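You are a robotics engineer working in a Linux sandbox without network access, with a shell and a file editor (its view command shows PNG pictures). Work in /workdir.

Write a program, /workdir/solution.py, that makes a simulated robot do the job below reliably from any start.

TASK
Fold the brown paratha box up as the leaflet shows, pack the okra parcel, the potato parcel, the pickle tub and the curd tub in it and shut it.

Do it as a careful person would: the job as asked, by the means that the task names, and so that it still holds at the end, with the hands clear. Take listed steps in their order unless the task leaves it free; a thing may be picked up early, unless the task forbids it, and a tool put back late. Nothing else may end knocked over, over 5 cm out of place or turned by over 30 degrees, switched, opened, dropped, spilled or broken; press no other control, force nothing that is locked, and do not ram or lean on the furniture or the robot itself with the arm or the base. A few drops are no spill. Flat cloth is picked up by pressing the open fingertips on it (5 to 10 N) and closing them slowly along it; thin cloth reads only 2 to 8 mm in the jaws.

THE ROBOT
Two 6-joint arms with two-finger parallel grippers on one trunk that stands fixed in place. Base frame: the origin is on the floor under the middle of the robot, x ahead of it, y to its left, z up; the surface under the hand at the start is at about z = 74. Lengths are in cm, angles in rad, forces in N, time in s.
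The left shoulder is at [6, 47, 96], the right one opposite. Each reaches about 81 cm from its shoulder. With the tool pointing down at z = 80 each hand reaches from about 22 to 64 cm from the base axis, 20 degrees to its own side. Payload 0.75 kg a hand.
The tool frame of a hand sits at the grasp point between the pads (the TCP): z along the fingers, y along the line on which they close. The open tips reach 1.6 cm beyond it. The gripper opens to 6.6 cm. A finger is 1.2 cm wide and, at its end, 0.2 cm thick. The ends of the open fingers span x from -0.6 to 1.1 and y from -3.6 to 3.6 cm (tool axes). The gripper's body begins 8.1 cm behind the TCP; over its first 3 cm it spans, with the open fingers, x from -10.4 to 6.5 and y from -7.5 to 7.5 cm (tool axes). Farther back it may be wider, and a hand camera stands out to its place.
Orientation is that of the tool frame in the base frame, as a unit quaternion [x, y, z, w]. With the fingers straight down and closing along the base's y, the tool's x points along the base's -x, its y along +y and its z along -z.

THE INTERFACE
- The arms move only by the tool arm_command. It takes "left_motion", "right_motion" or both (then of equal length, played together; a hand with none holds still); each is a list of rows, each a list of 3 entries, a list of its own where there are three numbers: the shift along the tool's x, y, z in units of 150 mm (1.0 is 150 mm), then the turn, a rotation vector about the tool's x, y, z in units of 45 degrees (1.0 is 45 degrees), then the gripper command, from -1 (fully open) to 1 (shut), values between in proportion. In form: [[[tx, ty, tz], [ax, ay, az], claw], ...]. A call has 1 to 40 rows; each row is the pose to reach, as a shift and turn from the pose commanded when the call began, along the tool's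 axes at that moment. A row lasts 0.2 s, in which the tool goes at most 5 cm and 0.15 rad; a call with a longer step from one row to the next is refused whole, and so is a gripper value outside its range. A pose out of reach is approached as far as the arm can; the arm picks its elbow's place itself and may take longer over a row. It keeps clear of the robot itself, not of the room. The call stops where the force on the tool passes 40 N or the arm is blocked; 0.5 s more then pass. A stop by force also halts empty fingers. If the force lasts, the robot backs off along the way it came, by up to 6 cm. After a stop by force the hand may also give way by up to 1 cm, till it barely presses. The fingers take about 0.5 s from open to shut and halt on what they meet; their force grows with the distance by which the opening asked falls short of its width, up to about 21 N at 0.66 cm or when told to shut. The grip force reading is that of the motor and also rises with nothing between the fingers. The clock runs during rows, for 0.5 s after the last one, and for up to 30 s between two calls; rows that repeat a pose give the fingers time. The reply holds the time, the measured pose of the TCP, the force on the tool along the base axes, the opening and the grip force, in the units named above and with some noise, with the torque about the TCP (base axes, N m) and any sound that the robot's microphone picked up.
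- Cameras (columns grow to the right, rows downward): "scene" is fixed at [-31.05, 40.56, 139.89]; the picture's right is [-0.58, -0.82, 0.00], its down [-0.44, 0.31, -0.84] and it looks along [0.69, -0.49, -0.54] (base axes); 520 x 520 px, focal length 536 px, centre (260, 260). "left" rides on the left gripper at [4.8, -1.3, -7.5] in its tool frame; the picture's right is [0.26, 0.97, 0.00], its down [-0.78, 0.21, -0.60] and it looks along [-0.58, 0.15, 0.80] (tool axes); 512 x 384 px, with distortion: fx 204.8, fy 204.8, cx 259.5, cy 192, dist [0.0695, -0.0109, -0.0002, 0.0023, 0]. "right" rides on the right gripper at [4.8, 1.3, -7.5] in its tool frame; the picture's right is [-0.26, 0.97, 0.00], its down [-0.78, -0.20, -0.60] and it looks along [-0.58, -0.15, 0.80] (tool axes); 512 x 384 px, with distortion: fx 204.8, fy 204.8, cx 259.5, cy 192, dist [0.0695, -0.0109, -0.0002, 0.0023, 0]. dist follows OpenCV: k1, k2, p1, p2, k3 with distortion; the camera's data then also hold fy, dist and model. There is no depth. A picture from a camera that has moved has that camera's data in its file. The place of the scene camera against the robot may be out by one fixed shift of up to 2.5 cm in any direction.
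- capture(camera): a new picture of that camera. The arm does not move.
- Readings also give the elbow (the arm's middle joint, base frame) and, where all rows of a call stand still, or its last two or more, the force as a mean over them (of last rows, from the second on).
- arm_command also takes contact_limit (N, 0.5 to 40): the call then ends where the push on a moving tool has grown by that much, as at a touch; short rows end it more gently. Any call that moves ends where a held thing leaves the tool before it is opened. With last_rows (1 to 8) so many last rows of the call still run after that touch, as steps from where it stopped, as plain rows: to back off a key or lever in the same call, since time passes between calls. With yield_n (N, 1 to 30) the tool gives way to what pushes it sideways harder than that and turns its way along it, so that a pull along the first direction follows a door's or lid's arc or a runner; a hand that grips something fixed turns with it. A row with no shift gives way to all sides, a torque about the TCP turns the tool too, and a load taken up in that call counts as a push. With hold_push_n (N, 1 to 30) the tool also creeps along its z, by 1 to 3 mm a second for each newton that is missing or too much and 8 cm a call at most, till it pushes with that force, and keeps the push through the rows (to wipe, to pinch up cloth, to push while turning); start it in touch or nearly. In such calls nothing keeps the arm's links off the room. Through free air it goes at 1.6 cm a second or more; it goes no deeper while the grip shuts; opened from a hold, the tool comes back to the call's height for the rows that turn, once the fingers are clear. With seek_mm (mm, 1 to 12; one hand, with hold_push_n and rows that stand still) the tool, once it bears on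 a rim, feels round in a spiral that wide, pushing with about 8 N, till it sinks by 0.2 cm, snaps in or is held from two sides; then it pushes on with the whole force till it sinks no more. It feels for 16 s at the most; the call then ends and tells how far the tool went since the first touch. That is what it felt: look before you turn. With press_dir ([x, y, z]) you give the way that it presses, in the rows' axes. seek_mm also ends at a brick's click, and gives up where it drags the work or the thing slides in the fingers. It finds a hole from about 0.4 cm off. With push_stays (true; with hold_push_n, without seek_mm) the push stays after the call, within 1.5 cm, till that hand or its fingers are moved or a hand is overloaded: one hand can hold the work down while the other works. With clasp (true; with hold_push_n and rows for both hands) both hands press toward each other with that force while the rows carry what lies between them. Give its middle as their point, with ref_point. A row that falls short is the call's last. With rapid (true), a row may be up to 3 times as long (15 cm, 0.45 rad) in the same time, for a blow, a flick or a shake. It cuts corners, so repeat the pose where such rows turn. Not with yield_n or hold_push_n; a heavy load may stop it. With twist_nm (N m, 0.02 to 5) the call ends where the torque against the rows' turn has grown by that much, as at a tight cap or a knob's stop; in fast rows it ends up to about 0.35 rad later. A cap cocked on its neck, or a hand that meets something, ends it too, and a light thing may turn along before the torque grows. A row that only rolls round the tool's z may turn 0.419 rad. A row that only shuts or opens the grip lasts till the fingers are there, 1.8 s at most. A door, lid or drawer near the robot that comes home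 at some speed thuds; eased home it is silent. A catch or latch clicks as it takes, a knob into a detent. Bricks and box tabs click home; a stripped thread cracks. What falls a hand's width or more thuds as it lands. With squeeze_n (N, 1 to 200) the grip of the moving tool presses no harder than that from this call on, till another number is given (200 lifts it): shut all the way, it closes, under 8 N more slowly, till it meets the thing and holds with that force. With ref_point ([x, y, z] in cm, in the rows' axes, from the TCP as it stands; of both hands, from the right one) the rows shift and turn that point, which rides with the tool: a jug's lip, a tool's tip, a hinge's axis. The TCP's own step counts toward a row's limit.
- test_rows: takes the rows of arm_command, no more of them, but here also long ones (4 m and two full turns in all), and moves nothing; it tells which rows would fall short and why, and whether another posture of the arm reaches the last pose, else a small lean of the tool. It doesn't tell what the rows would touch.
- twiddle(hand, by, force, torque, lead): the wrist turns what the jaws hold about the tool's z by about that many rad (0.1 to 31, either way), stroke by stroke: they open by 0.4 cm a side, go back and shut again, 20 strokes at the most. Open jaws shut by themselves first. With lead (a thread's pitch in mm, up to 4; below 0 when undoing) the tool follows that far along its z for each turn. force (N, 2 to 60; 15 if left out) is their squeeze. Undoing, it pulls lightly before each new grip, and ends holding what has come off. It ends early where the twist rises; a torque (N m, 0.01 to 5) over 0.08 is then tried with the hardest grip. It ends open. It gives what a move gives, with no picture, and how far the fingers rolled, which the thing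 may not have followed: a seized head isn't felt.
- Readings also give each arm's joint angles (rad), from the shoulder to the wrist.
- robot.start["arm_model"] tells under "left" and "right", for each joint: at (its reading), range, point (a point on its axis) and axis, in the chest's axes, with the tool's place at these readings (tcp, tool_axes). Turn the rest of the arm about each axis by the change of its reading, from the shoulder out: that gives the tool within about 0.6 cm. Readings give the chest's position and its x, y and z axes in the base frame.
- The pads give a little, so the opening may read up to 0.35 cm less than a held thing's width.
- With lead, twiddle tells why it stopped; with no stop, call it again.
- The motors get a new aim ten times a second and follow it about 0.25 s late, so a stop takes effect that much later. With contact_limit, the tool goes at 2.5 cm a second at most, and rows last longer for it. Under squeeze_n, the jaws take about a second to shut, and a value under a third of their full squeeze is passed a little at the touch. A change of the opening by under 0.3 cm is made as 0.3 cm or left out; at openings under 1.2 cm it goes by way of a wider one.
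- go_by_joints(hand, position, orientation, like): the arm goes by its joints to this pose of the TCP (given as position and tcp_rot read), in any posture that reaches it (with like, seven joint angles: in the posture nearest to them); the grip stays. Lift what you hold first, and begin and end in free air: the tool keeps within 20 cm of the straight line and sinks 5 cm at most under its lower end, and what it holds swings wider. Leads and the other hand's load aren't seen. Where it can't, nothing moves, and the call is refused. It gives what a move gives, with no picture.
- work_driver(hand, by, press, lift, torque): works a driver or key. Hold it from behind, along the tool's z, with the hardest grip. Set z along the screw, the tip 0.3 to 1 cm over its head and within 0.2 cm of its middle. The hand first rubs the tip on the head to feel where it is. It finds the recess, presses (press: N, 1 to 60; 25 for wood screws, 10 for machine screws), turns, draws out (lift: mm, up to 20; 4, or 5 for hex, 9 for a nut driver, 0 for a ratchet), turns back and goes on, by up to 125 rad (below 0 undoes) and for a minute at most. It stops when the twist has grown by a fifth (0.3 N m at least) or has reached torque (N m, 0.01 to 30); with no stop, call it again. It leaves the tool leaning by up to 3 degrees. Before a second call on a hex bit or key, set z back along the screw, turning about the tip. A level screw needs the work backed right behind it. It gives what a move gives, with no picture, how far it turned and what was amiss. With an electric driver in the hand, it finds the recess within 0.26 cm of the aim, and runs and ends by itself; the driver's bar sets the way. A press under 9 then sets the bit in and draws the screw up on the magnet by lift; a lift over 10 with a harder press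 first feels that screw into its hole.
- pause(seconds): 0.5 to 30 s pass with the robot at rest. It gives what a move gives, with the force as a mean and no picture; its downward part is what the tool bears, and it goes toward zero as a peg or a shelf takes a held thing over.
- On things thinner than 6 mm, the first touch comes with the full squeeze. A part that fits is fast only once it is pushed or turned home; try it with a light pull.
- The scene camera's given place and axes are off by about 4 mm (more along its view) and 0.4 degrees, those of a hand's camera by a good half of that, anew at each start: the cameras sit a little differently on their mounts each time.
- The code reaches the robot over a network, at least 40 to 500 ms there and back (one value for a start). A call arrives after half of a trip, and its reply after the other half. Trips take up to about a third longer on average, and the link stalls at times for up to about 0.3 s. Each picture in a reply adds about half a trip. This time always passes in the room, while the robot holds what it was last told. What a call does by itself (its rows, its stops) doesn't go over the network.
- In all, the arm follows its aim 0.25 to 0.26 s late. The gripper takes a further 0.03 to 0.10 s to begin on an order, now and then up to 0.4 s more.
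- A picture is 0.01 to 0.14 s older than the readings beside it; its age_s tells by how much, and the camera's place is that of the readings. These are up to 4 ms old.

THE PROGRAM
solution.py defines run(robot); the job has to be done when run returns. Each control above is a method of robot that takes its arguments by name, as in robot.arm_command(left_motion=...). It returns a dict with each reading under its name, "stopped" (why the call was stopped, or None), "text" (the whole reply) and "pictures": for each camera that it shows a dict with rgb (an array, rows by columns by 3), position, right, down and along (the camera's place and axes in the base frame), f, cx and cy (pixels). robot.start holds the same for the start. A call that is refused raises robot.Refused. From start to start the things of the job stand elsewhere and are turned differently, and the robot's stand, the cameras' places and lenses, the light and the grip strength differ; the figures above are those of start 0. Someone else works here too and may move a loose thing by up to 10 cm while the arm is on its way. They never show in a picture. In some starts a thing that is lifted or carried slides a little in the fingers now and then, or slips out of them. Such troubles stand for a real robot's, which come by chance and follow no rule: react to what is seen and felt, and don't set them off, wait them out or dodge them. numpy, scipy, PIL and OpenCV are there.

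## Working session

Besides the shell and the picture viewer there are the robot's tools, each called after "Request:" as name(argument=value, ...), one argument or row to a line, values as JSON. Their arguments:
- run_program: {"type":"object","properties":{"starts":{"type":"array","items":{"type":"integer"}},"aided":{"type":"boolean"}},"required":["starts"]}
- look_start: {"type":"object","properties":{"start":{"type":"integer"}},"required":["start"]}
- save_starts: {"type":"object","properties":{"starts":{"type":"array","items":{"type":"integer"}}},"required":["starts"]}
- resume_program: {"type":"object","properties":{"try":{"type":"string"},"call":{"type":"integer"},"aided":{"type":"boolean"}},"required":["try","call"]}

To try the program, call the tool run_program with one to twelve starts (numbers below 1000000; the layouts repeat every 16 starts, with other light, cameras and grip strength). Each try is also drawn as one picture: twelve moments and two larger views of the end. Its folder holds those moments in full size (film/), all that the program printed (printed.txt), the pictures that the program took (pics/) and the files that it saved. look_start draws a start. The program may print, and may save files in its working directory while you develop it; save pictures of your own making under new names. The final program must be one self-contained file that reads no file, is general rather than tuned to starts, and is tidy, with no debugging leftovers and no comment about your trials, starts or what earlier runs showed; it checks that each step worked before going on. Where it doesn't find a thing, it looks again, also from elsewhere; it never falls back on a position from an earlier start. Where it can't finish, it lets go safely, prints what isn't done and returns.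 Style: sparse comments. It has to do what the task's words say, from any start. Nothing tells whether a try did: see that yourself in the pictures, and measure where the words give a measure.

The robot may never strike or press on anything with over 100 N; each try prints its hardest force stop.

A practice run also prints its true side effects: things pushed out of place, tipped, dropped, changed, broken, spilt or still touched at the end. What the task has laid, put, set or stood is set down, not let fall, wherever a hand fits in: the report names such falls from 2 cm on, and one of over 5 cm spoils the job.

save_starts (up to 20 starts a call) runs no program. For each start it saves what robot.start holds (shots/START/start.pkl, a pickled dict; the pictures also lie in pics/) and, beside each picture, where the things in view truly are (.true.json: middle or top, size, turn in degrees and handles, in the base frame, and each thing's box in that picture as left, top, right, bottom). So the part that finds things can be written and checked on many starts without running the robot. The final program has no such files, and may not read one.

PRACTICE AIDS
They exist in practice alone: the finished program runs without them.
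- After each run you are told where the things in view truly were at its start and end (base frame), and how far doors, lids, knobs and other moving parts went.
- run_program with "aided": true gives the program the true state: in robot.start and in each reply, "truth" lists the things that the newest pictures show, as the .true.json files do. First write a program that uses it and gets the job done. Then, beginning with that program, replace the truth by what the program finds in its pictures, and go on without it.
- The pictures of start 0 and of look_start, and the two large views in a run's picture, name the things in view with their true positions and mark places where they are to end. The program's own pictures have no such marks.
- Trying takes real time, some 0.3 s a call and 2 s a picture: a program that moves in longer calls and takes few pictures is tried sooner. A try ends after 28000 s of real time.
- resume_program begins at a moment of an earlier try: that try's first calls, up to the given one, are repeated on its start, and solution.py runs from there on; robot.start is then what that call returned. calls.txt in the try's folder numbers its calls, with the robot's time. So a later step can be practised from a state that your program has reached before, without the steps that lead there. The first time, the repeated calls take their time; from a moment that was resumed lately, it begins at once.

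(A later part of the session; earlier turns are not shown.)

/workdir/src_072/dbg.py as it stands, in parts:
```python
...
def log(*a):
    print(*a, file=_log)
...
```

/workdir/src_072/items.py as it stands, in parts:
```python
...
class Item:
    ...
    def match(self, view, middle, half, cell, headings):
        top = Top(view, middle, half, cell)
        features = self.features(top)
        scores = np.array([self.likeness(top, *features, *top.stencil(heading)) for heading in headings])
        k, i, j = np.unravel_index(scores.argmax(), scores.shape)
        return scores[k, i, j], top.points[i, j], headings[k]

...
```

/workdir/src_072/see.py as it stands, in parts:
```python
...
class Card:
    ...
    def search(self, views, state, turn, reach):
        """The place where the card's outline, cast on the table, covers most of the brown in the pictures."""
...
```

```bash
cd /workdir/src; cat > f11.py <<'EOF'
import sys,re,glob,collections,numpy as np
num=lambda s:np.array([float(v) for v in re.findall(r"-?\d+\.?\d*(?:e-?\d+)?",s)])
R=[]
for run in sys.argv[1].split(","):
  for d in sorted(glob.glob("/workdir/runs/%03d_start*/log.txt"%int(run))):
    L=open(d).read().split("\n"); ck=0
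    for i,l in enumerate(L):
        m=re.match(r"TAKE (\d+) (.*) rest 0 inside (\S+) depth (\S+) skew (\S+)(.*)",l)
        if m and m[2]!="front wall":
            sh="".join(w[0] for w in m[2].split())
            ang=lambda l:float((re.findall(r" %s=(-?\d+)(?: |$)"%sh,l)+["0"])[0])
            peak=0
            for j in range(i+1,len(L)):
                if L[j][:1].isdigit(): peak=max(peak,ang(L[j]))
                if re.match("SEE|BALK|TAKE|CK",L[j]): break
            P=lambda l:re.search(r"err \[(.*?)\] \[(.*?)\] F \[(.*?)\] gap (\S+) (\S+)",l)
            g,g0=P(L[i-1]),P(L[i-2])
            if not(g and g0): continue
            k=0
            while re.match(r"\d+ t\S+ \w 1 ",L[i-2-k]): k+=1
            R.append(dict(run=int(run),st=d.split("start")[1].split("/")[0],call=m[1],sh=sh,inside=float(m[3]),skew=abs(float(m[5])),sq=float(g[5]),closed=float(g0[4])-float(g[4]),k=k,ok=peak>20,r0=ang(L[i-1]),N=num(g[3])[2],first=m[6]))
def tab(title,key,rows):
    c=collections.defaultdict(list)
    for r in rows: c[key(r)].append(r["ok"])
    print(title,"  ".join("%s: %d/%d"%(k,sum(v),len(v)) for k,v in sorted(c.items())))
if __name__=="__main__":
  for run in sorted({r["run"] for r in R}):
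    rows=[r for r in R if r["run"]==run]; print("RUN",run)
    tab("contact",lambda r:r["sq"]>2.5,rows)
    rows=[r for r in rows if r["sq"]>2.5]
    tab(" flap",lambda r:r["sh"],rows); tab(" inside",lambda r:round(r["inside"]/.3)*3/10,rows); tab(" closed",lambda r:round(r["closed"]/.2)*2/10,rows)
    tab(" skew",lambda r:r["skew"],rows); tab(" steps",lambda r:min(r["k"],7),rows); tab(" r0",lambda r:min(r["r0"],3),rows); tab(" sq",lambda r:int(r["sq"]/2)*2,rows); tab(" N",lambda r:int(r["N"]/4)*4,rows)
    if run>68: tab(" first",lambda r:r["first"],rows)
EOF
python3 f11.py 65,68,72
```

```text
RUN 65
contact False: 0/5  True: 56/116
 flap iw: 10/20  lf: 8/15  llw: 10/20  ls: 11/16  rlw: 6/18  rs: 11/27
 inside 0.6: 1/7  0.9: 13/33  1.2: 18/24  1.5: 10/24  1.8: 13/24  2.1: 1/4
 closed 0.0: 6/10  0.2: 23/36  0.4: 19/41  0.6: 8/28  0.8: 0/1
 skew 0.0: 38/77  10.0: 11/28  20.0: 7/11
 steps 1: 8/12  2: 18/41  3: 16/37  4: 14/24  5: 0/2
 r0 -6.0: 0/1  -5.0: 0/2  -4.0: 0/3  -3.0: 0/4  0.0: 39/87  1.0: 7/9  2.0: 2/2  3: 8/8
 sq 2: 0/1  4: 3/8  6: 20/44  8: 30/60  10: 3/3
 N 4: 1/3  8: 9/23  12: 25/43  16: 15/32  20: 5/12  24: 1/2  28: 0/1
RUN 68
contact False: 0/91  True: 41/106
 flap iw: 10/13  lf: 7/25  llw: 4/14  ls: 7/18  rlw: 5/18  rs: 8/18
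 inside 0.3: 1/1  0.6: 7/14  0.9: 13/23  1.2: 5/25  1.5: 10/33  1.8: 5/10
 closed 0.0: 6/24  0.2: 14/29  0.4: 12/23  0.6: 7/21  0.8: 2/8  1.0: 0/1
 skew 0.0: 27/67  10.0: 12/30  20.0: 2/9
 steps 0: 13/39  1: 5/5  2: 6/16  3: 8/15  4: 6/18  5: 1/9  6: 2/3  7: 0/1
 r0 0.0: 25/86  1.0: 4/7  2.0: 1/1  3: 11/12
 sq 2: 2/26  4: 14/26  6: 14/28  8: 6/16  10: 5/9  12: 0/1
 N 0: 1/5  4: 5/11  8: 5/18  12: 12/24  16: 7/25  20: 6/12  24: 2/3  28: 1/5  32: 1/2  36: 1/1
RUN 72
contact False: 0/153  True: 51/148
 flap iw: 12/17  lf: 9/18  llw: 11/17  ls: 8/18  rlw: 5/38  rs: 6/40
 inside 0.9: 5/29  1.2: 21/44  1.5: 9/35  1.8: 8/27  2.1: 8/13
 closed 0.0: 24/35  0.2: 13/51  0.4: 12/53  0.6: 2/9
 skew 0.0: 29/86  10.0: 16/47  20.0: 6/15
 steps 1: 10/26  2: 8/43  3: 20/49  4: 9/18  5: 3/9  6: 1/3
 r0 0.0: 28/110  1.0: 3/11  2.0: 5/9  3: 15/18
 sq 2: 9/35  4: 14/48  6: 18/46  8: 10/17  10: 0/2
 N 8: 14/24  12: 22/49  16: 9/34  20: 6/25  24: 0/14  28: 0/1  32: 0/1
 first  first 4.5 0.004: 10/33   first 4.5 0.012: 10/35   first 6.5 0.004: 20/47   first 6.5 0.012: 11/33
```

```bash
cd /workdir/src; wc -l *.py | tail -60; cat works.py | sed -n 1,330p
```

```text
    16 b0.py
    26 b1.py
    15 b2.py
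    24 b3.py
    13 c1.py
    15 cks.py
   158 dbg.py
     4 ed.py
   103 eyes.py
     8 f1.py
    16 f10.py
    33 f11.py
     9 f2.py
    28 f3.py
    29 f4.py
    28 f5.py
    23 f6.py
    27 f7.py
    21 f8.py
    15 f9.py
    23 folds.py
   113 items.py
    60 job.py
   170 kin.py
    21 lg.py
    38 lib.py
    14 main.py
    19 p1.py
    17 p2.py
   312 pack.py
    16 ph.py
    11 r1.py
   191 rig.py
    34 room.py
   332 see.py
   335 shop.py
    20 t1.py
    34 t10.py
    81 t11.py
     7 t12.py
     8 t13.py
     9 t14.py
     9 t15.py
    23 t16.py
    17 t17.py
    12 t2.py
    26 t3.py
    21 t4.py
    13 t5.py
    23 t6.py
    25 t7.py
    25 t8.py
    10 t9.py
   405 works.py
  3085 total


def flap_edge(width, angle):
    """The outer lower edge of a raised flap: how far out from its crease and how high."""
    a = math.radians(angle)
    return vec(width * math.cos(a) + 0.1 * math.sin(a), width * math.sin(a) - 0.1 * math.cos(a) + 0.1)


class Fold(Work):
    """Overbends a flap in strokes: one fingertip holds the card down, the other finger moves the flap."""

    LEAN, FIRST, tries = 48, (6, 0.012), 20

    def __init__(self, shop, name, middle, out, side, width, peak, enough, spots):
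        self.name, self.middle, self.out, self.side = name, middle, out, side
        self.width, self.peak, self.enough, self.spots = width, peak, enough, spots
        self.title, self.unsure, self.shapes = "fold the " + name, {name: (0, 111)}, [{name: 20}, {name: 90}]
        self.options = list(itertools.product((0, 10, -10, 20, -20), spots))
        self.reached = self.began = self.strokes = 0
        super().__init__(shop)

    def cost(self, option):
        return super().cost(option) + 0.15 * self.spots.index(option[1])

    def crease(self, card, skew, spot):
        return Crease(card, np.add(self.middle, spot * np.abs(self.out[::-1])), self.out, self.side, skew)

    def poses(self, card, *option):
        k = self.crease(card, *option)
        poses = [k.pose(0, 1, 14, 0, FULL_GAP), k.pose(1, flap_edge(self.width, self.rest())[0] + 0.3, 0.2, 0, FULL_GAP)]
        poses += [k.pose(-1, -inside, 0.2, lean, gap) for inside, lean, gap in ((1, 14, 6), (3, 24, 6), (1, 36, 5), (3, 48, 5), (4, 48, 1))]
        return [(self.hand, p, R) for p, R, _ in poses]

    def rest(self):
        return max(self.card[self.name], 0)

    def load(self):
        """How far what the flap carries stands out beyond its edge, and how high."""
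        return 0.0, 0.0

    def done(self):
        overbent = self.reached > self.peak - 9 or self.began > self.enough
        return overbent and self.rest() > self.enough - 7 * (self.strokes > 1)

    def setback(self):
        return 0.3 * (self.rest() < self.began + 5)

    def do(self, *option):
        rig, hand = self.rig, self.hand
        k, self.began = self.crease(self.card, *option), self.rest()
        rest = self.began if self.began > 6 else 0
        inside, depth = self.take(k, rest)
        self.reached = self.bend(k, rest, inside, depth) if rest or rig.squeeze(hand) > 2.5 else 0
        self.strokes += self.reached > self.peak - 9
        self.card[self.name] = max(rest, 0.61 * (self.reached - 16))
        if self.reached > 130:
            self.shop.touched({name: (-84, 0) for name, panel in Card.PANELS.items() if panel[0] == self.name})
        self.release(k, self.shop.aside(self, option)[1:])

    def release(self, k, away):
        """Lets the flap spring back; the inner fingertip holds the box meanwhile, unless the flap lies on it."""
        rig, hand = self.rig, self.hand
        along, fingers, gap = self.tip(k, -1)[0], rig.pose(hand)[1][:, 2], rig.gap(hand)
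        lean = math.degrees(math.atan2(fingers @ k.out, -fingers[2]))
        if gap > 1.6:
            self.bear(k, [k.pose(-1, along, 0.17, lean, wider) for wider in np.arange(FULL_GAP, min(gap, 6.5), -0.4)[::-1]], -18 * UP)
            ways = [k.pose(-1, along - 0.2, 1.5, lean, FULL_GAP)]
        else:
            ways = [k.pose(-1, along, 0.9, lean, gap, rig.opening[hand])] * 2
            ways += [k.pose(-1, along, 0.9, lean, wider) for wider in np.arange(FULL_GAP, gap + 0.6, -0.8)[::-1]]
            ways += [k.pose(-1, along, 1.0, max(0, min(lean, self.rest() - 80)), FULL_GAP)]
        self.move(*ways, k.pose(-1, along + 0.3, 8 + 0.6 * self.load()[1], 0, FULL_GAP), away)

    def take(self, k, rest):
        """Sets the fingers astride the flap; tells how far inside the one stands and how deep the other has the edge."""
        rig, hand = self.rig, self.hand
        (out, depth), (overhang, rim) = flap_edge(self.width, rest), self.load()
        end = flap_edge(self.width, self.peak)
        gap = min(FULL_GAP, out + max(3.2, 0.5 - end[0] - end[1] * math.tan(math.radians(self.LEAN))))
        far, flat, self.trim = max(out, 0.1) + overhang, depth + rim < 0.9, np.zeros(3)
        lean = -2.2 if flat else 0
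        self.go(*(k.pose(1, far + 0.9, height, 1.6 * lean, gap) for height in (depth + rim + 2.5, 0.8)), squeeze_n=200)
        if flat:
            self.bear(k, [k.pose(1, far + 0.8, 0, 1.6 * lean, gap)] * 3 + [k.pose(1, far - 0.7, 0, 1.6 * lean, gap)], -6 * UP, step=0.3)
        else:
            self.go(k.pose(1, far - 0.2, min(0.6, depth + rim - 0.5), 0, gap), step=0.45)
        k.point = k.point + min(self.tip(k, 1)[0] - far - 0.05, 0.2) * k.out
        inside = rig.gap(hand) - far
        for force in (6, 12):
            self.bear(k, [k.pose(-1, -inside, 0.17, lean, rig.gap(hand), gap)] * 2, -force * UP)
        lowest = self.tip(k, 1)[1]
        while flat and lean < 1.5 and self.tip(k, 1)[1] < lowest + self.FIRST[1]:
            lowest, lean = min(lowest, self.tip(k, 1)[1]), lean + 0.25
            self.bear(k, [k.pose(-1, -inside, 0.17, lean, rig.gap(hand), gap)], -16 * UP)
        if depth < 1.5:
            self.bear(k, [k.pose(-1, -inside, 0.17, lean, inside + out, inside + out - 0.6)] * 3, -18 * UP, squeeze_n=self.FIRST[0])
            k.point = k.point + (self.tip(k, 1)[0] - out + 0.05) * k.out
        if self.tip(k, -1)[1] > 0.9:
            raise Balked
        return -self.tip(k, -1)[0], depth - self.tip(k, 1)[1]

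    def bend(self, k, rest, inside, depth):
        """Leans the hand inwards and closes it as the flap goes over, till it slips or jams; tells the angle reached."""
        rig, gentle = self.rig, inside < 2.15
        steps = []
        for angle in np.arange(rest + 3, min(self.peak, 40 + 24 * inside if gentle else 180) + 1, 3.0) if rest else (3, 9, 16, 25, 34, 43, 51):
            reach = flap_edge(self.width, angle) + (inside, -0.17)
            span, slope = np.linalg.norm(reach), math.degrees(math.atan2(reach[1], reach[0]))
            lean = max(slope - math.degrees(math.asin(min(1, depth / span))), angle - 80, 0)
            if lean > self.LEAN and angle - self.LEAN < 42:
                break
            lean = min(lean, self.LEAN)
            gap = span * math.cos(math.radians(slope - lean))
            if angle > 90 + lean:
                gap = (inside * math.sin(math.radians(angle)) + 0.17) / math.sin(math.radians(angle - lean))
            steps.append((angle, k.pose(-1, -inside, 0.17, lean, gap, max(0.01, gap - (0.8 if gentle else 0.35)))))
        if not rest:
            self.bear(k, [way for _, way in steps], -26 * UP - 4 * k.out, step=2, turn=0.14, squeeze_n=self.FIRST[0] + 1, carrying=True)
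            return 51 if rig.squeeze(self.hand) > 1 else 20
        reached, least = rest, np.inf
        for group in np.array_split(np.arange(len(steps)), len(steps) // 4 or 1):
            angles, ways = zip(*(steps[i] for i in group)) if len(group) else ([rest], [])
            if not self.bear(k, ways, -26 * UP - 4 * k.out, 0.5, squeeze_n=12 if gentle else 200):
                break
            lag = (rig.pose(self.hand)[0] - rig.goal(self.hand)[0]) @ k.out
            if angles[-1] < 105 and lag > least + 0.45:
                break
            reached, least = angles[-1], min(least, lag)
        return reached


class FrontWall(Fold):
    """Raises the front wall, with its inner wall already bent, far enough for a finger to get under it."""

    def __init__(self, shop):
        super().__init__(shop, "front wall", (0, 9.95), (0, 1), -1, 5.72, 68, 22, (-2, 0, 2))
        self.unsure = {"front wall": (0, 60), "left side": (62, 100), "right side": (62, 100)}
        self.shapes = [{}]

    def load(self):
        return max(0, 5.1 * math.cos(math.radians(self.rest() + self.card["wall top"] + self.card["inner wall"] + 2))), 5.1

    def done(self):
        return self.rest() > self.enough


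class Ear(Work):
    """Turns an ear in: one fingertip stands inside the corner, the other sweeps round it."""

    ANCHOR, PEAK, BEHIND = vec(-2.3, -2.6), 135, [(3.7, 0.1), (2.9, 1.5), (1.6, 2.7)]
    options = [(0, 1), (0, -1)]

    def __init__(self, shop, sx, sy):
        self.signs, side = vec(sx, sy), "left" if sx > 0 else "right"
        self.name = "%s %s ear" % (side, "front" if sy > 0 else "back")
        self.title, self.unsure = "turn in the " + self.name, {self.name: (-84, 111), side + " side": (62, 100)}
        super().__init__(shop)

    def cost(self, option):
        return super().cost(option) + 0.5 * (option[1] < 0)

    def pose(self, card, way, finger, height):
        span = np.subtract(finger, self.ANCHOR)
        k = Crease(card, self.signs * (self.ANCHOR + (9.6, 9.7)), self.signs * unit(span), -way * self.signs[1])
        return k, k.pose(-1, 0, height, 4, min(FULL_GAP, np.linalg.norm(span)))

    def sweep(self, angle):
        clear = 0.85 - 0.75 * min(1, angle / 110)
        return max(3.0, self.ANCHOR @ polar(angle + 90)) * polar(angle + 90) + clear * polar(angle)

    def poses(self, card, _, way):
        stations = [(self.BEHIND[0], 14), (self.BEHIND[0], 0.2)] + [(self.sweep(angle), 0.2) for angle in (0, 70, self.PEAK)]
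        return [(self.hand, *self.pose(card, way, *station)[1][:2]) for station in stations]

    def done(self):
        return self.card[self.name] > 55

    def check(self, option):
        self.shop.hover(self, option)
        return self.done() or super().check(option)

    def do(self, _, way):
        def pose(finger, height):
            return self.pose(self.card, way, finger, height)

        self.go(*(pose(self.BEHIND[0], height)[1] for height in (7, 1.0)), squeeze_n=200)
        k, down = pose(self.BEHIND[0], 0.17)
        self.trim = np.zeros(3)
        for force in (4, 14):
            self.bear(k, [down] * 2, -force * UP)
        if self.tip(k, -1)[1] > 0.9:
            raise Balked
        steps = [pose(finger, 0.17) for finger in self.BEHIND[1:] + [self.sweep(angle) for angle in range(0, self.PEAK + 1, 15)]]
        for i in range(0, len(steps), 2):
            self.bear(steps[i][0], [step[1] for step in steps[i:i + 2]], -18 * UP, 0.5)
        self.card[self.name] = 72
        opened = [(self.sweep(self.PEAK), 0.8)] * 2 + [(self.ANCHOR + gap * polar(120), 0.8) for gap in (1.2, 2.2)]
        self.move(*(pose(*station)[1] for station in opened + [((-2.6, 3.6), 1), ((-2.6, 3.6), 8)]), step=1.5)


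class Roll(Work):
    """The right hand holds the floor down; the left raises the front wall, rolls the inner wall over and pinches
    both together. Then the right presses on their top till the tabs click."""

    hand, title = "left", "roll the front wall over and latch it"
    options = list(itertools.product((-25, -15, -33), (12, 0, 22)))
    unsure = {"front wall": (15, 65), "left side": (62, 100), "right side": (62, 100)}
    LOCKS = ["front wall", "wall top", "inner wall", "left side", "right side", "left front ear", "right front ear"]

    def cost(self, option):
        return self.handicap[option] + abs(option[0] + 25) / 12 + abs(option[1] - 12) / 25

    @staticmethod
    def creases(card, skew, hold_skew):
        return Crease(card, (-1.5, 9.95), (0, 1), -1, skew), Crease(card, (1.5, -7.5), (1, 0), -1, hold_skew), Crease(card, (7, 9.6), (1, 0), -1)

    @staticmethod
    def under(angle, clear=0.0):
        """The place of a fingertip whose finger bears the front wall at this angle."""
        steep = max(angle, 55)
        along, height = 5.72 * polar(angle) - 1.4 * polar(steep) + (0.1 + clear) * polar(steep - 90)
        return vec(along, max(height + 0.1, 0.55))

    @staticmethod
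    def rolling(k, angle):
        """One finger behind the front wall, the other tip on the inner wall as it points down by this angle."""
        s = np.clip(angle / 60, 0, 1)
        inner = vec(0.3 - 0.75 * s, 5.75 - 0.45 * s) - 4 * polar(angle) + 0.1 * polar(angle + 90)
        lean, along = math.radians(np.interp(angle, (-15, 40, 70, 90), (33, 22, 10, 4))), 0.4 - 0.3 * s
        return k.between(vec(along, inner[1] - (along - inner[0]) * math.tan(lean)), inner, 0.2)

    @staticmethod
    def pinching(k):
        return k.pose(1, 0.1, 1.0, -1, 0.65, 0)

    def poses(self, card, *option):
        k, hold, top = self.creases(card, *option)
        left = [k.pose(1, *self.under(angle, 0.7), lean, FULL_GAP) for angle, lean in ((25, -35), (86, -43))]
        left += [self.rolling(k, angle) for angle in (-15, 40, 90)] + [self.pinching(k)]
        right = [hold.pose(0, 0, height, 0, 3) for height in (15, 0.2)] + [top.pose(0, 0, height, -30, 0) for height in (9, 5.5)]
        return [("right", p, R) for p, R, _ in right] + [("left", p, R) for p, R, _ in left]

    def done(self):
        return bool(self.card.locked)

    def follow(self, ways, trimmed, **options):
        """Moves on by a little; what the hand falls short of along some directions is added to the next move."""
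        self.move(*[(p + self.trim, R, gap) for p, R, gap in ways], step=0.5, **options)
        lack = ways[-1][0] - self.rig.pose(self.hand)[0]
        self.trim = self.trim + 0.6 * sum(np.clip(lack @ direction, -0.5, 0.5) * direction for direction in trimmed)
        if lack[2] < -2.0:
            raise Balked

    def do(self, *option):
        rig, card, shop = self.rig, self.card, self.shop
        _, hold, _ = self.creases(card, *option)
        self.go(hold.pose(0, 0, 8, 0, 3), hold.pose(0, 0, 1, 0, 3), hand="right")
        for force in (5, 20):
            self.move(*[hold.pose(0, 0, 0.2, 0, 3)] * 2, hand="right", push=-force * UP, at=hold.offset(0, 3))
        shop.fly("left", *shop.vantage("left", card.at(0, 8), card.at(-5, 23, 21)))
        if shop.track("left") < 0.5:
            raise Balked
        k, _, top = self.creases(card, *option)
        first = self.under(card["front wall"], 0.7)
        shop.fly("left", *k.pose(1, *(first + 7 * polar(55)), -35, FULL_GAP))
        self.go(k.pose(1, *first, -35, FULL_GAP), step=2, squeeze_n=200)
        self.trim, rig.clicks = np.zeros(3), 0
        for angles in np.array_split(np.linspace(card["front wall"], 75, 9), 3) + [(80,), (83,), (85,), (86,)]:
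            self.follow([k.pose(1, *self.under(angle), np.interp(angle, (60, 83), (-35, -43)), FULL_GAP) for angle in angles], (k.out, UP))
        card["front wall"] = 48
        self.follow([k.pose(1, *self.under(86), -42, 5.6)] * 2, (k.out, UP))
        for angles in np.split(np.arange(-15, 91, 5), (1, 2, 3, 4, 5, 7, 9, 12, 15, 18, 21)):
            self.follow([self.rolling(k, angle) for angle in angles], (k.out,), push=-3 * UP)
        card["wall top"] = 28
        self.move(*[self.pinching(k)] * 3, squeeze_n=7)
        if self.latch(k, top):
            card.locked = self.LOCKS
            for name in self.LOCKS:
                card[name] = 90
        rig.grip("left", 3 if card.locked else FULL_GAP)
        self.move(k.pose(0, -0.2, 11, -10, rig.opening["left"]))

    def latch(self, k, top):
        """Presses on the top of the wall, whose place the pinching hand gives; tells if both tabs clicked."""
        rig = self.rig
        p, R = rig.goal("right")
        self.move((p + 9 * UP, R), hand="right")
        middle = top.point + (self.tip(k, 0)[0] + 0.23) * k.out
        for aside in (0, -0.5, 0.5):
            top.point = middle + aside * k.out
            self.go(top.pose(0, 0, 9, -30, 0), top.pose(0, 0, 6.5, -30, 0), hand="right", within=0.08)
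            for force in (3, 12, 20, 27, 33, 38, 44, 50, 50):
                rig.move("right", *[top.pose(0, 0, 5.5, -30, 0)] * 2, push=-force * UP)
                if rig.clicks > 1 or self.tip(top, 0, "right")[1] < 4.9:
                    break
            self.move(top.pose(0, 0, 9, -30, 0), hand="right")
            if rig.clicks > 1:
                return True
        return False


class Held(Work):
    """A step for which the left hand stands astride the front wall and presses on the floor of the box."""

    @staticmethod
    def holding(card, skew, height):
        k = Crease(card, (-2.5, 9.72), (0, 1), -1, skew)
        return k, k.pose(-1, -1.1, height, 5, 2.6)

    def cost(self, option):
        return self.handicap[option] + abs(option[0] + 20) / 25

    def poses(self, card, skew, *option):
        look = Crease(card, (-5, -14), (0, -1), 1).pose(0, 0, 17, 0, 0)
        return ([("right", p, R) for p, R, _ in [look] + self.reaching(card, *option)]
                + [("left", *self.holding(card, skew, height)[1][:2]) for height in (11, 0.2)])

    def do(self, skew, *option):
        rig, shop = self.rig, self.shop
        k, down = self.holding(self.card, skew, 0.17)
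        above, entry, low = (self.holding(self.card, skew, height)[1] for height in (11, 6.5, 1))
        shop.fly("left", *above)
        self.go(entry, hand="left")
        self.go(low, hand="left", step=2)
        for force in (5, 20):
            self.move(down, down, hand="left", push=-force * UP, at=k.offset(-1, 2.6))
        if self.tip(k, -1, "left")[1] > 0.9 or shop.track("right") < 0.5:
            raise Balked
        self.work(*option)
        self.move(low, above, hand="left")
```

```bash
cd /workdir/src; cat rig.py; cat job.py; cat main.py; cat dbg.py
```

```text
class Trouble(Exception):
    """A step of the job did not work."""


class Rig:
    """Moves the hands along paths given as true poses in the base frame."""

    LEVER = np.array([45.0, 45.0, 35.0, 15.0, 25.0, 8.0])

    def __init__(self, robot):
        self.robot = robot
        self.reading, self.clicks, self.adrift = robot.start, 0, set(HANDS)
        self.arms = {hand: Arm(hand, robot.start) for hand in HANDS}
        self.opening = {hand: self.gap(hand) for hand in HANDS}
        self.aim, self.target, self.lead, self.load, self.sag = {}, {}, {}, {}, {}
        for hand in HANDS:
            self.give_up(hand)
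            p, R = self.aim[hand]
            if np.linalg.norm(rotvec(R.T @ DOWN)) < 0.05:
                self.aim[hand] = p + 0.7 * UP, DOWN

    def give_up(self, hand):
        """The robot has dropped its aim and holds the hand where it is."""
        self.aim[hand], self.target[hand] = self.read_pose(hand), self.joints(hand)
        self.lead[hand] = -self.arms[hand].droop(self.target[hand])[0]
        self.load[hand], self.sag[hand] = np.zeros((2, 6))

    def joints(self, hand):
        return np.array(self.reading[hand + "_joint angles"])[Arm.USED]

    def read_pose(self, hand):
        return np.array(self.reading[hand + "_position"]), self.arms[hand].forward(self.joints(hand))[1]

    def pose(self, hand):
        return self.arms[hand].corrected(self.joints(hand), *self.read_pose(hand))

    def goal(self, hand):
        return self.arms[hand].true_pose(self.target[hand])

    def gap(self, hand):
        return self.reading[hand + "_finger_gap"]

    def squeeze(self, hand):
        return self.reading[hand + "_finger_force"]

    def force(self, hand):
        return np.array(self.reading[hand + "_ft_force"])

    def look(self, camera):
        picture = dict(self.robot.capture(camera=camera)["pictures"][camera])
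        picture["camera"] = camera
        if camera in HANDS:
            picture["joints"], picture["gap"] = self.joints(camera), self.gap(camera)
        return picture

    def last(self, hand, rows):
        return rows[-1] if rows else (self.target[hand], self.opening[hand], self.load[hand])

    def rows(self, hand, ways, step=3.5, turn=0.09, push=None, at=(0.4, 0, 1.55), after=()):
        """Joint angles, openings and loads, row by row, through (position, orientation[, opening]) waypoints."""
        arm, (q, gap, load), out = self.arms[hand], self.last(hand, after), list(after)
        p, R = arm.true_pose(q)
        for number, way in enumerate(ways):
            p1, R1 = np.asarray(way[0], float), way[1]
            gap1 = way[2] if len(way) > 2 else gap
            w = rotvec(R.T @ R1)
            n = max(1, math.ceil(max(np.linalg.norm(p1 - p) / step, np.linalg.norm(w) / turn) - 1e-6))
            for k in range(1, n + 1):
                q = arm.joints_for(p + (p1 - p) * k / n, R @ rot(w * k / n), q)[0]
                wanted = np.zeros(6) if push is None else arm.give(q, push, np.asarray(at, float))
                load = load + (wanted - load) / (1 if number else n - k + 1)
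                out.append((q, gap + (gap1 - gap) * k / n, load))
            p, R, gap = p1, R1, gap1
        return out

    def play(self, hand, rows, carrying=False, **options):
        """Sends rows, led a little to make up for the joints' friction; tells if they all ran."""
        arm, stuck = self.arms[hand], None
        while rows:
            (p0, R0), motion, passed = self.aim[hand], [], []
            p, R = p0, R0
            for number, (q, gap, load) in enumerate(rows):
                weight, friction = arm.droop(q)
                lead = np.clip(self.lead[hand] + 6 * (q - self.target[hand]), -friction, friction)
                p1, R1 = arm.forward(q + weight + load + lead + self.sag[hand])
                w = rotvec(R.T @ R1)
                n = 1 + int(max(np.linalg.norm(p1 - p) / 4.9, np.linalg.norm(w) / 0.145))
                if len(motion) + n > 40:
                    break
                claw = 1.0 if gap <= 0 else float(np.clip((3.3 - gap) / 3.39, -1, 1))
                for s in np.arange(1, n + 1) / n:
                    motion.append([(R0.T @ (p + s * (p1 - p) - p0) / 15).tolist(),
                                   (rotvec(R0.T @ R @ rot(s * w)) * 4 / math.pi).tolist(), claw])
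                    passed.append(number + 1)
                p, R = self.aim[hand] = p1, R1
                self.target[hand], self.opening[hand], self.load[hand], self.lead[hand] = q, gap, load, lead
            self.reading = self.robot.arm_command(**{hand + "_motion": motion}, **options)
            self.clicks += "".join(re.findall(r"heard:.*", self.reading["text"])).count("click")
            stop = re.search(r"stopped in row (\d+)(.*held thing left)?", self.reading["text"])
            if stop or hand + " hand out of reach" in self.reading["text"]:
                self.adrift = set(HANDS)
            if stop and self.load[partner(hand)].any():
                self.aim[partner(hand)] = self.read_pose(partner(hand))
            if stop:
                rows = rows[passed[min(int(stop[1]), len(passed)) - 1] - 1:]
                self.opening[hand] = rows[0][1]
            if stop and stop[2] and not carrying:
                self.aim[hand] = self.read_pose(hand)
                rows, stuck = rows[len(rows) == stuck:], len(rows)
            elif self.reading["stopped"] or hand + " hand out of reach" in self.reading["text"]:
                self.give_up(hand)
                return False
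            else:
                rows = rows[passed[-1]:]
        return True

    def move(self, hand, *ways, step=3.5, turn=0.09, push=None, at=(0.4, 0, 1.55), **options):
        return self.play(hand, self.rows(hand, ways, step, turn, push, at), **options)

    def grip(self, hand, gap, **options):
        return self.play(hand, [(self.target[hand], gap, self.load[hand])] * 3, **options)

    def go(self, hand, *ways, within=0.15, **options):
        """A move through free air that works off what friction and sag leave between the hand and its target."""
        if not self.move(hand, *ways, **options):
            return False
        sag = self.sag[hand]
        for attempt in range(5):
            p, R = self.pose(hand)
            off = np.linalg.norm(p - ways[-1][0]) + 8 * np.linalg.norm(rotvec(R.T @ ways[-1][1]))
            if attempt == 4 and off > 0.9:
                self.sag[hand] = sag
            if attempt == 4 or off < 2 * within:
                break
            lack = self.target[hand] - self.joints(hand)
            lack = np.clip(lack, -0.03, 0.03) * (np.abs(lack) > 0.4 * within / self.LEVER)
            full = 0.85 * np.sign(lack) * self.arms[hand].droop(self.target[hand])[1]
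            led = self.lead[hand] * full >= 0.8 * full ** 2
            self.lead[hand] = np.where(led, self.lead[hand], full)
            self.sag[hand] = np.clip(self.sag[hand] + led * lack, -0.035, 0.035)
            if not self.play(hand, [(self.target[hand], self.opening[hand], self.load[hand])]):
                return False
        return True

    def joint_rows(self, hand, p, R, gap, after=()):
        """A way through free air by the joints, which keeps the wrist from winding up; never lower than its ends."""
        arm, q0, rows = self.arms[hand], self.last(hand, after)[0], list(after)
        q1 = arm.joints_for(np.asarray(p, float), R)[0]
        poses = [arm.forward(q0 + s * (q1 - q0)) for s in np.linspace(0, 1, 21)]
        n = math.ceil(20 * max(max(np.linalg.norm(b[0] - a[0]) / 4.2, np.linalg.norm(rotvec(a[1].T @ b[1])) / 0.12)
                               for a, b in zip(poses, poses[1:])) + 1e-6)
        low = min(poses[0][0][2], poses[-1][0][2])
        near = min(arm.off_trunk(*poses[0]), arm.off_trunk(*poses[-1]), 1)
        for k in range(1, n + 1):
            q = q0 + k / n * (q1 - q0)
            p, R = arm.forward(q)
            aside = np.maximum(vec(near - arm.off_trunk(p, R), 0, low - p[2]), 0)
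            rows.append((arm.inverse(p + aside, R, q)[0], gap, np.zeros(6)))
        return rows

    def fly(self, hand, p, R, gap=FULL_GAP, over=0.0, **options):
        """Rises to the height `over`, travels and comes down again."""
        p0, R0 = self.goal(hand)
        self.sag[hand] = 0.6 * self.sag[hand]
        rows = self.rows(hand, [(vec(*p0[:2], over), R0)] if p0[2] < over - 0.5 else [])
        rows = self.joint_rows(hand, vec(*p[:2], max(over, p[2])), R, gap, rows)
        arrived = self.play(hand, self.rows(hand, [(p, R)] if p[2] < over else [], after=rows), **options)
        if arrived and not options.get("carrying"):
            self.pin(hand)
        return arrived

    def pin(self, hand):
        """Rows count from the robot's own aim, which a stop shifts; this sets it outright."""
        if hand not in self.adrift or self.load[partner(hand)].any():
            return
        self.sag[hand] = np.zeros(6)
        q = self.target[hand] + self.arms[hand].droop(self.target[hand])[0] + self.lead[hand]
        p, R = self.arms[hand].forward(q)
        try:
            self.reading = self.robot.go_by_joints(hand=hand, position=p.tolist(), orientation=Rotation.from_matrix(R).as_quat().tolist(),
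                                                   like=np.insert(q, 2, 0).tolist())
        except self.robot.Refused:
            return
        self.aim[hand] = p, R
        self.adrift.remove(hand)

    def park(self, hand, over=0.0):
        place = vec(30, 38 if hand == "left" else -52, 102)
        return np.linalg.norm(self.goal(hand)[0] - place) < 2 or self.fly(hand, place, DOWN, over=over)


class Job:
    def __init__(self, robot):
        self.rig = Rig(robot)
        self.eyes = Eyes(self.rig)
        self.shop = None
        self.steps = [self.survey, self.sides, self.ears, self.inner_wall, self.front_wall, self.roll, self.lid_flaps,
                      self.back_ears, self.back_wall, self.pack, self.shut]

    def survey(self):
        views = self.eyes.calibrate()
        self.shop = Shop(self.rig, self.eyes, Room(views, self.eyes.card))

    def easiest_first(self, works):
        shop = self.shop
        while works:
            here = shop.card.place[None]
            work = max(works, key=lambda w: shop.rate(w, here)[2][0] + 3 * min(shop.room_for(w.shapes, here)[0], 0))
            shop.carry_out(work)
            works.remove(work)

    def sides(self):
        self.easiest_first([Fold(self.shop, name + " side", (9.6 * s, 0), (s, 0), s, 5.19, 171, 87, (2, -2, -5, 5))
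                            for name, s in (("left", 1), ("right", -1))])

    def ears(self):
        self.easiest_first([Ear(self.shop, sx, sy) for sx in (-1, 1) for sy in (1, -1)])

    def inner_wall(self):
        self.shop.carry_out(Fold(self.shop, "inner wall", (0, 15.375), (0, 1), -1, 5.315, 152, 65, (-2, 0, 2)))

    def front_wall(self):
        self.shop.carry_out(FrontWall(self.shop))

    def roll(self):
        self.shop.carry_out(Roll(self.shop))

    def lid_flaps(self):
        works = [Fold(self.shop, name + " lid wing", (9.24 * s, -26.5), (s, 0), s, 4.52, 174, 88, (0, 2, -2))
                 for name, s in (("left", 1), ("right", -1))]
        self.easiest_first(works + [Fold(self.shop, "lid flap", (0, -34.45), (0, -1), 1, 4.49, 120, 55, (0, 2, -2))])

    def back_ears(self):
        self.shop.carry_out(BackEars(self.shop))

    def back_wall(self):
        try:
            self.shop.carry_out(BackWall(self.shop))
        except Trouble:
            self.back_ears()
            self.shop.carry_out(BackWall(self.shop))

    def pack(self):
        self.shop.carry_out(Pack(self.shop, order()))

    def shut(self):
        self.shop.carry_out(Shut(self.shop))
        for hand in HANDS:
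            self.rig.park(hand, self.shop.over)


def run(robot):
    job = Job(robot)
    for number, step in enumerate(job.steps):
        try:
            step()
        except (Trouble, Balked, robot.Refused) as trouble:
            print("Stopped:", str(trouble) or "a hand was held up on its way")
            print("Not done:", ", ".join(step.__name__.replace("_", " ") for step in job.steps[number:]))
            if job.shop:
                job.shop.withdraw(1.2 if step == job.pack else FULL_GAP)
            return
    print("The box is folded, packed and shut.")


import sys, types, pickle, os, time as _time, traceback
np.set_printoptions(precision=2, suppress=True, linewidth=250)
_log = open("log.txt", "w", buffering=1)
def log(*a):
    print(*a, file=_log)
_STD = ("stops so far", "time", "left_", "right_", "left j", "right j", "chest")
_short = lambda k: "".join(w[0] for w in k.split())
class Spy:
    def __init__(s, robot):
        s.robot, s.start, s.Refused, s.calls, s.truth, s.rig, s.unsure = robot, robot.start, robot.Refused, 0, {}, None, ()
        s.take(robot.start); s.shown, s.until = {}, 1e9
    def take(s, r):
        for t in r.get("truth") or []:
            s.truth[t["name"].replace("brown paratha box ", "")] = dict(t, call=s.calls)
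    def brief(s):
        b = s.truth.get("brown paratha box")
        if not b: return ""
        return "| %s %.0f %s " % (b["centre"], (b["yaw"] % 360) - 180, b["tilt"] or "") + " ".join("%s=%.0f" % (_short(k), t["now"]) for k, t in sorted(s.truth.items()) if "now" in t and abs(t["now"]) > 0.9 and t["call"] == s.calls)
    def moved(s):
        out = ""
        for k, t in s.truth.items():
            if "now" not in t and "centre" in t and k != "brown paratha box":
                v = np.r_[t["centre"], t.get("yaw", 0) / 15, t.get("tilt", 0) / 15]
                if k in s.shown and np.abs(v - s.shown[k]).max() > 0.15: out += " MOVED %s %s y%.0f t%.0f" % (k, t["centre"], t.get("yaw", 0), t.get("tilt", 0))
                if k not in s.shown or np.abs(v - s.shown[k]).max() > 0.15: s.shown[k] = v
        return out
    def __getattr__(s, name):
        def call(**kw):
            r = getattr(s.robot, name)(**kw)
            s.calls += 1; s.take(r)
            if name == "arm_command" and s.rig:
                rig = s.rig; rig.reading = r
                h = "left" if "left_motion" in kw else "right"
                extra = [l[:110] for l in r["text"].split("\n") if not l.startswith(_STD)]
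                p, R = rig.pose(h); g, G = rig.goal(h)
                log(s.calls, "t%.1f" % r["time"], h[0], len(kw[h + "_motion"]), "at", p, "err", p - g, np.degrees(rotvec(R @ G.T)).round(1), "F", rig.force(h), "gap", rig.gap(h), r[h + "_finger_force"], *extra, s.brief() + s.moved())
            return r
        return call
SPY = None
def after(cls, name):
    def deco(f):
        old = getattr(cls, name)
        def new(self, *a, **k):
            out = old(self, *a, **k); f(self, out, *a, **k); return out
        setattr(cls, name, new)
    return deco
def before(cls, name):
    def deco(f):
        old = getattr(cls, name)
        def new(self, *a, **k):
            f(self, *a, **k); return old(self, *a, **k)
        setattr(cls, name, new)
    return deco
def true_state(card):
    T = SPY.truth; s = card.state.copy()
    if "brown paratha box" not in T: return s
    b = T["brown paratha box"]
    s[:2] = b["centre"][:2]; s[5] = wrap(math.radians(b["yaw"] + 180))
    for n in card.NAMES[1:]:
        if n in T: s[card.index(n)] = math.radians(T[n].get("now", 0))
    return s
def compare(card, *tag):
    s = true_state(card); e = card.state - s
    log("SEE", SPY.calls, *tag, card.state[:2], "%.0f" % math.degrees(card.heading), "err", e[:2], "%.1f" % math.degrees(wrap(e[5])),
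        " ".join("%s=%.0f/%.0f" % (_short(n), card[n], math.degrees(s[card.index(n)])) for n in card.NAMES[1:] if abs(wrap(e[card.index(n)])) > 0.09 or n in getattr(SPY, "unsure", ())))
@after(Rig, "__init__")
def _(rig, out, robot): SPY.rig = rig
@after(Rig, "look")
def _(rig, pic, camera):
    ok, jpg = cv2.imencode(".png", np.asarray(pic["rgb"], np.uint8))
    pickle.dump(dict(pic=dict(pic, rgb=jpg), truth=SPY.truth, error={h: a.error for h, a in rig.arms.items()}, state=SPY.eyes.card.state.copy(), unsure=dict(SPY.job.shop.unsure) if SPY.job.shop else {}, locked=SPY.eyes.card.locked, tints=SPY.eyes.tints[camera].astype(np.float32) if camera in HANDS else None), open("p%04d.pkl" % SPY.calls, "wb"))
@after(Eyes, "__init__")
def _(eyes, out, rig): SPY.eyes = eyes
@after(Eyes, "sighting")
def _(eyes, s, view):
    if not s: log("CAL no sighting", SPY.calls)
@after(Eyes, "adjust")
def _(eyes, ok, S):
    if not ok or len(S) > 15: log("CAL", SPY.calls, len(S), ok, "worst %.1f prior %.1f" % (max(eyes.misfits[1:]), eyes.misfits[0]))
@after(Eyes, "calibrate")
def _(eyes, out):
    compare(eyes.card, "calibrated")
def name_of(w): return getattr(w, "title", type(w).__name__)
@after(Shop, "track")
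def _(shop, share, hand):
    SPY.unsure = tuple(shop.unsure); compare(shop.card, hand[0] + str(len(shop.views)), "share %.2f" % share)
@after(Shop, "plan")
def _(shop, plan, work):
    b, s, m = shop.rate(work, shop.card.place[None])
    log("PLAN", SPY.calls, name_of(work), "here", work.options[b[0]], "slack %.1f room %.1f" % (s[0], shop.room_for(work.shapes, shop.card.place[None])[0]), *(("->", plan[1] * (1, 1, 57.3), plan[2]) if plan else ()))
@before(Shop, "withdraw")
def _(shop, *a): log("BALK", SPY.calls, traceback.format_exc().strip().split("\n")[-6:-2])
import random
@before(Fold, "take")
def _(w, k, rest):
    if not rest: w.FIRST = random.choice((4.5, 6.5)), random.choice((0.012, 0.004))
    else: w.FIRST = Fold.FIRST
@after(Fold, "take")
def _(w, out, k, rest): log("TAKE", SPY.calls, w.name, "rest %.0f inside %.1f depth %.2f" % (rest, *out), "skew", k.skew, *(("first", *w.FIRST) if not rest else ()))
@after(Pack, "recheck")
def _(w, *a): SPY.unsure = (); compare(w.card, "recheck share 0.00")
@after(Fold, "bend")
def _(w, out, *a): log("BEND", SPY.calls, "to %.0f" % out)
@before(Shop, "hover")
def _(shop, *a):
    if shop.rig.reading["time"] > SPY.until: SPY.until = 1e9; raise Trouble("time is up")
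@before(Pack, "fetch")
def _(w, *a):
    if w.rig.reading["time"] > SPY.until: SPY.until = 1e9; raise Trouble("time is up")
@after(Pack, "route")
def _(w, r, item): log("ROUTE", SPY.calls, r[0].name, r[1], r[2], r[3] * (1, 1, 1, 57.3), r[4] * (1, 1, 1, 57.3))
@after(Pack, "sight")
def _(w, ok, item, view, near, reach):
    t = SPY.truth.get(item.name)
    if t and (ok or reach < 20):
        e = item.place[:3] - vec(*t["centre"][:2], t["foot_top_z"][0]) if ok else ""
        log("ITEM", SPY.calls, item.name, ok, "%.2f" % item.score, t["centre"], "err", e, "%.0f" % math.degrees(wrap(2 * (item.place[3] - math.radians(t["yaw"]))) / 2) if ok and "parcel" in item.name else "")
@after(Pack, "bring")
def _(w, ok, hand, item, *a): log("BRING", SPY.calls, item.name, ok, w.rig.gap(hand))
BUDGET = dict(survey=400, sides=420, ears=280, inner_wall=220, front_wall=170, roll=300, lid_flaps=520, back_ears=130, back_wall=250, pack=520, shut=220)
def save(job, k):
    robot, job.rig.robot = job.rig.robot, None
    views, job.shop.views = job.shop.views, []
    pickle.dump((dict(job.__dict__, steps=None), SPY.calls, SPY.truth), open("ck%d.pkl" % k, "wb"))
    job.rig.robot, job.shop.views = robot, views
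    log("CK", k, "call", SPY.calls, "t %.0f" % job.rig.reading["time"], "real %.0f" % (_time.time() - _T0), "next", job.steps[k].__name__ if k < len(job.steps) else "")
_T0 = _time.time()
_m = sys.modules["sol"] = types.ModuleType("sol")
for _n, _c in list(globals().items()):
    if isinstance(_c, type) and _c.__module__ == Rig.__module__ and _c is not Rig or _c is Rig: setattr(_m, _n, _c)
for _c in vars(_m).values():
    if isinstance(_c, type): _c.__module__ = "sol"
def drive(robot, last=99, resume=None):
    global SPY
    SPY = Spy(robot); job = SPY.job = Job(SPY); first = 0
    if robot.start["time"] > 5:
        import glob
        for f in glob.glob("/workdir/runs/%s/ck*.pkl" % resume):
            d, calls, truth = pickle.load(open(f, "rb"))
            if abs(d["rig"].reading["time"] - robot.start["time"]) < 6 and np.abs(d["rig"].joints("right") - job.rig.joints("right")).max() < 0.01:
                first = int(re.search(r"ck(\d+)", f)[1]); job.__dict__.update(d, steps=job.steps)
                job.rig.robot, job.rig.reading, SPY.calls, SPY.rig, SPY.eyes = SPY, robot.start, calls, job.rig, job.eyes
                SPY.truth = dict(truth, **SPY.truth); break
        else: log("FAIL no checkpoint"); return
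    for k in range(first, min(last, len(job.steps))):
        SPY.until = job.rig.reading["time"] + BUDGET[job.steps[k].__name__]
        try:
            job.steps[k]()
        except Exception as e:
            log("FAIL", SPY.calls, job.steps[k].__name__, repr(e))
            if not isinstance(e, Trouble): log(traceback.format_exc())
            if not job.shop: return
            job.shop.withdraw()
        save(job, k + 1)
        if job.rig.reading["time"] > 1900: break
    log("END")
```

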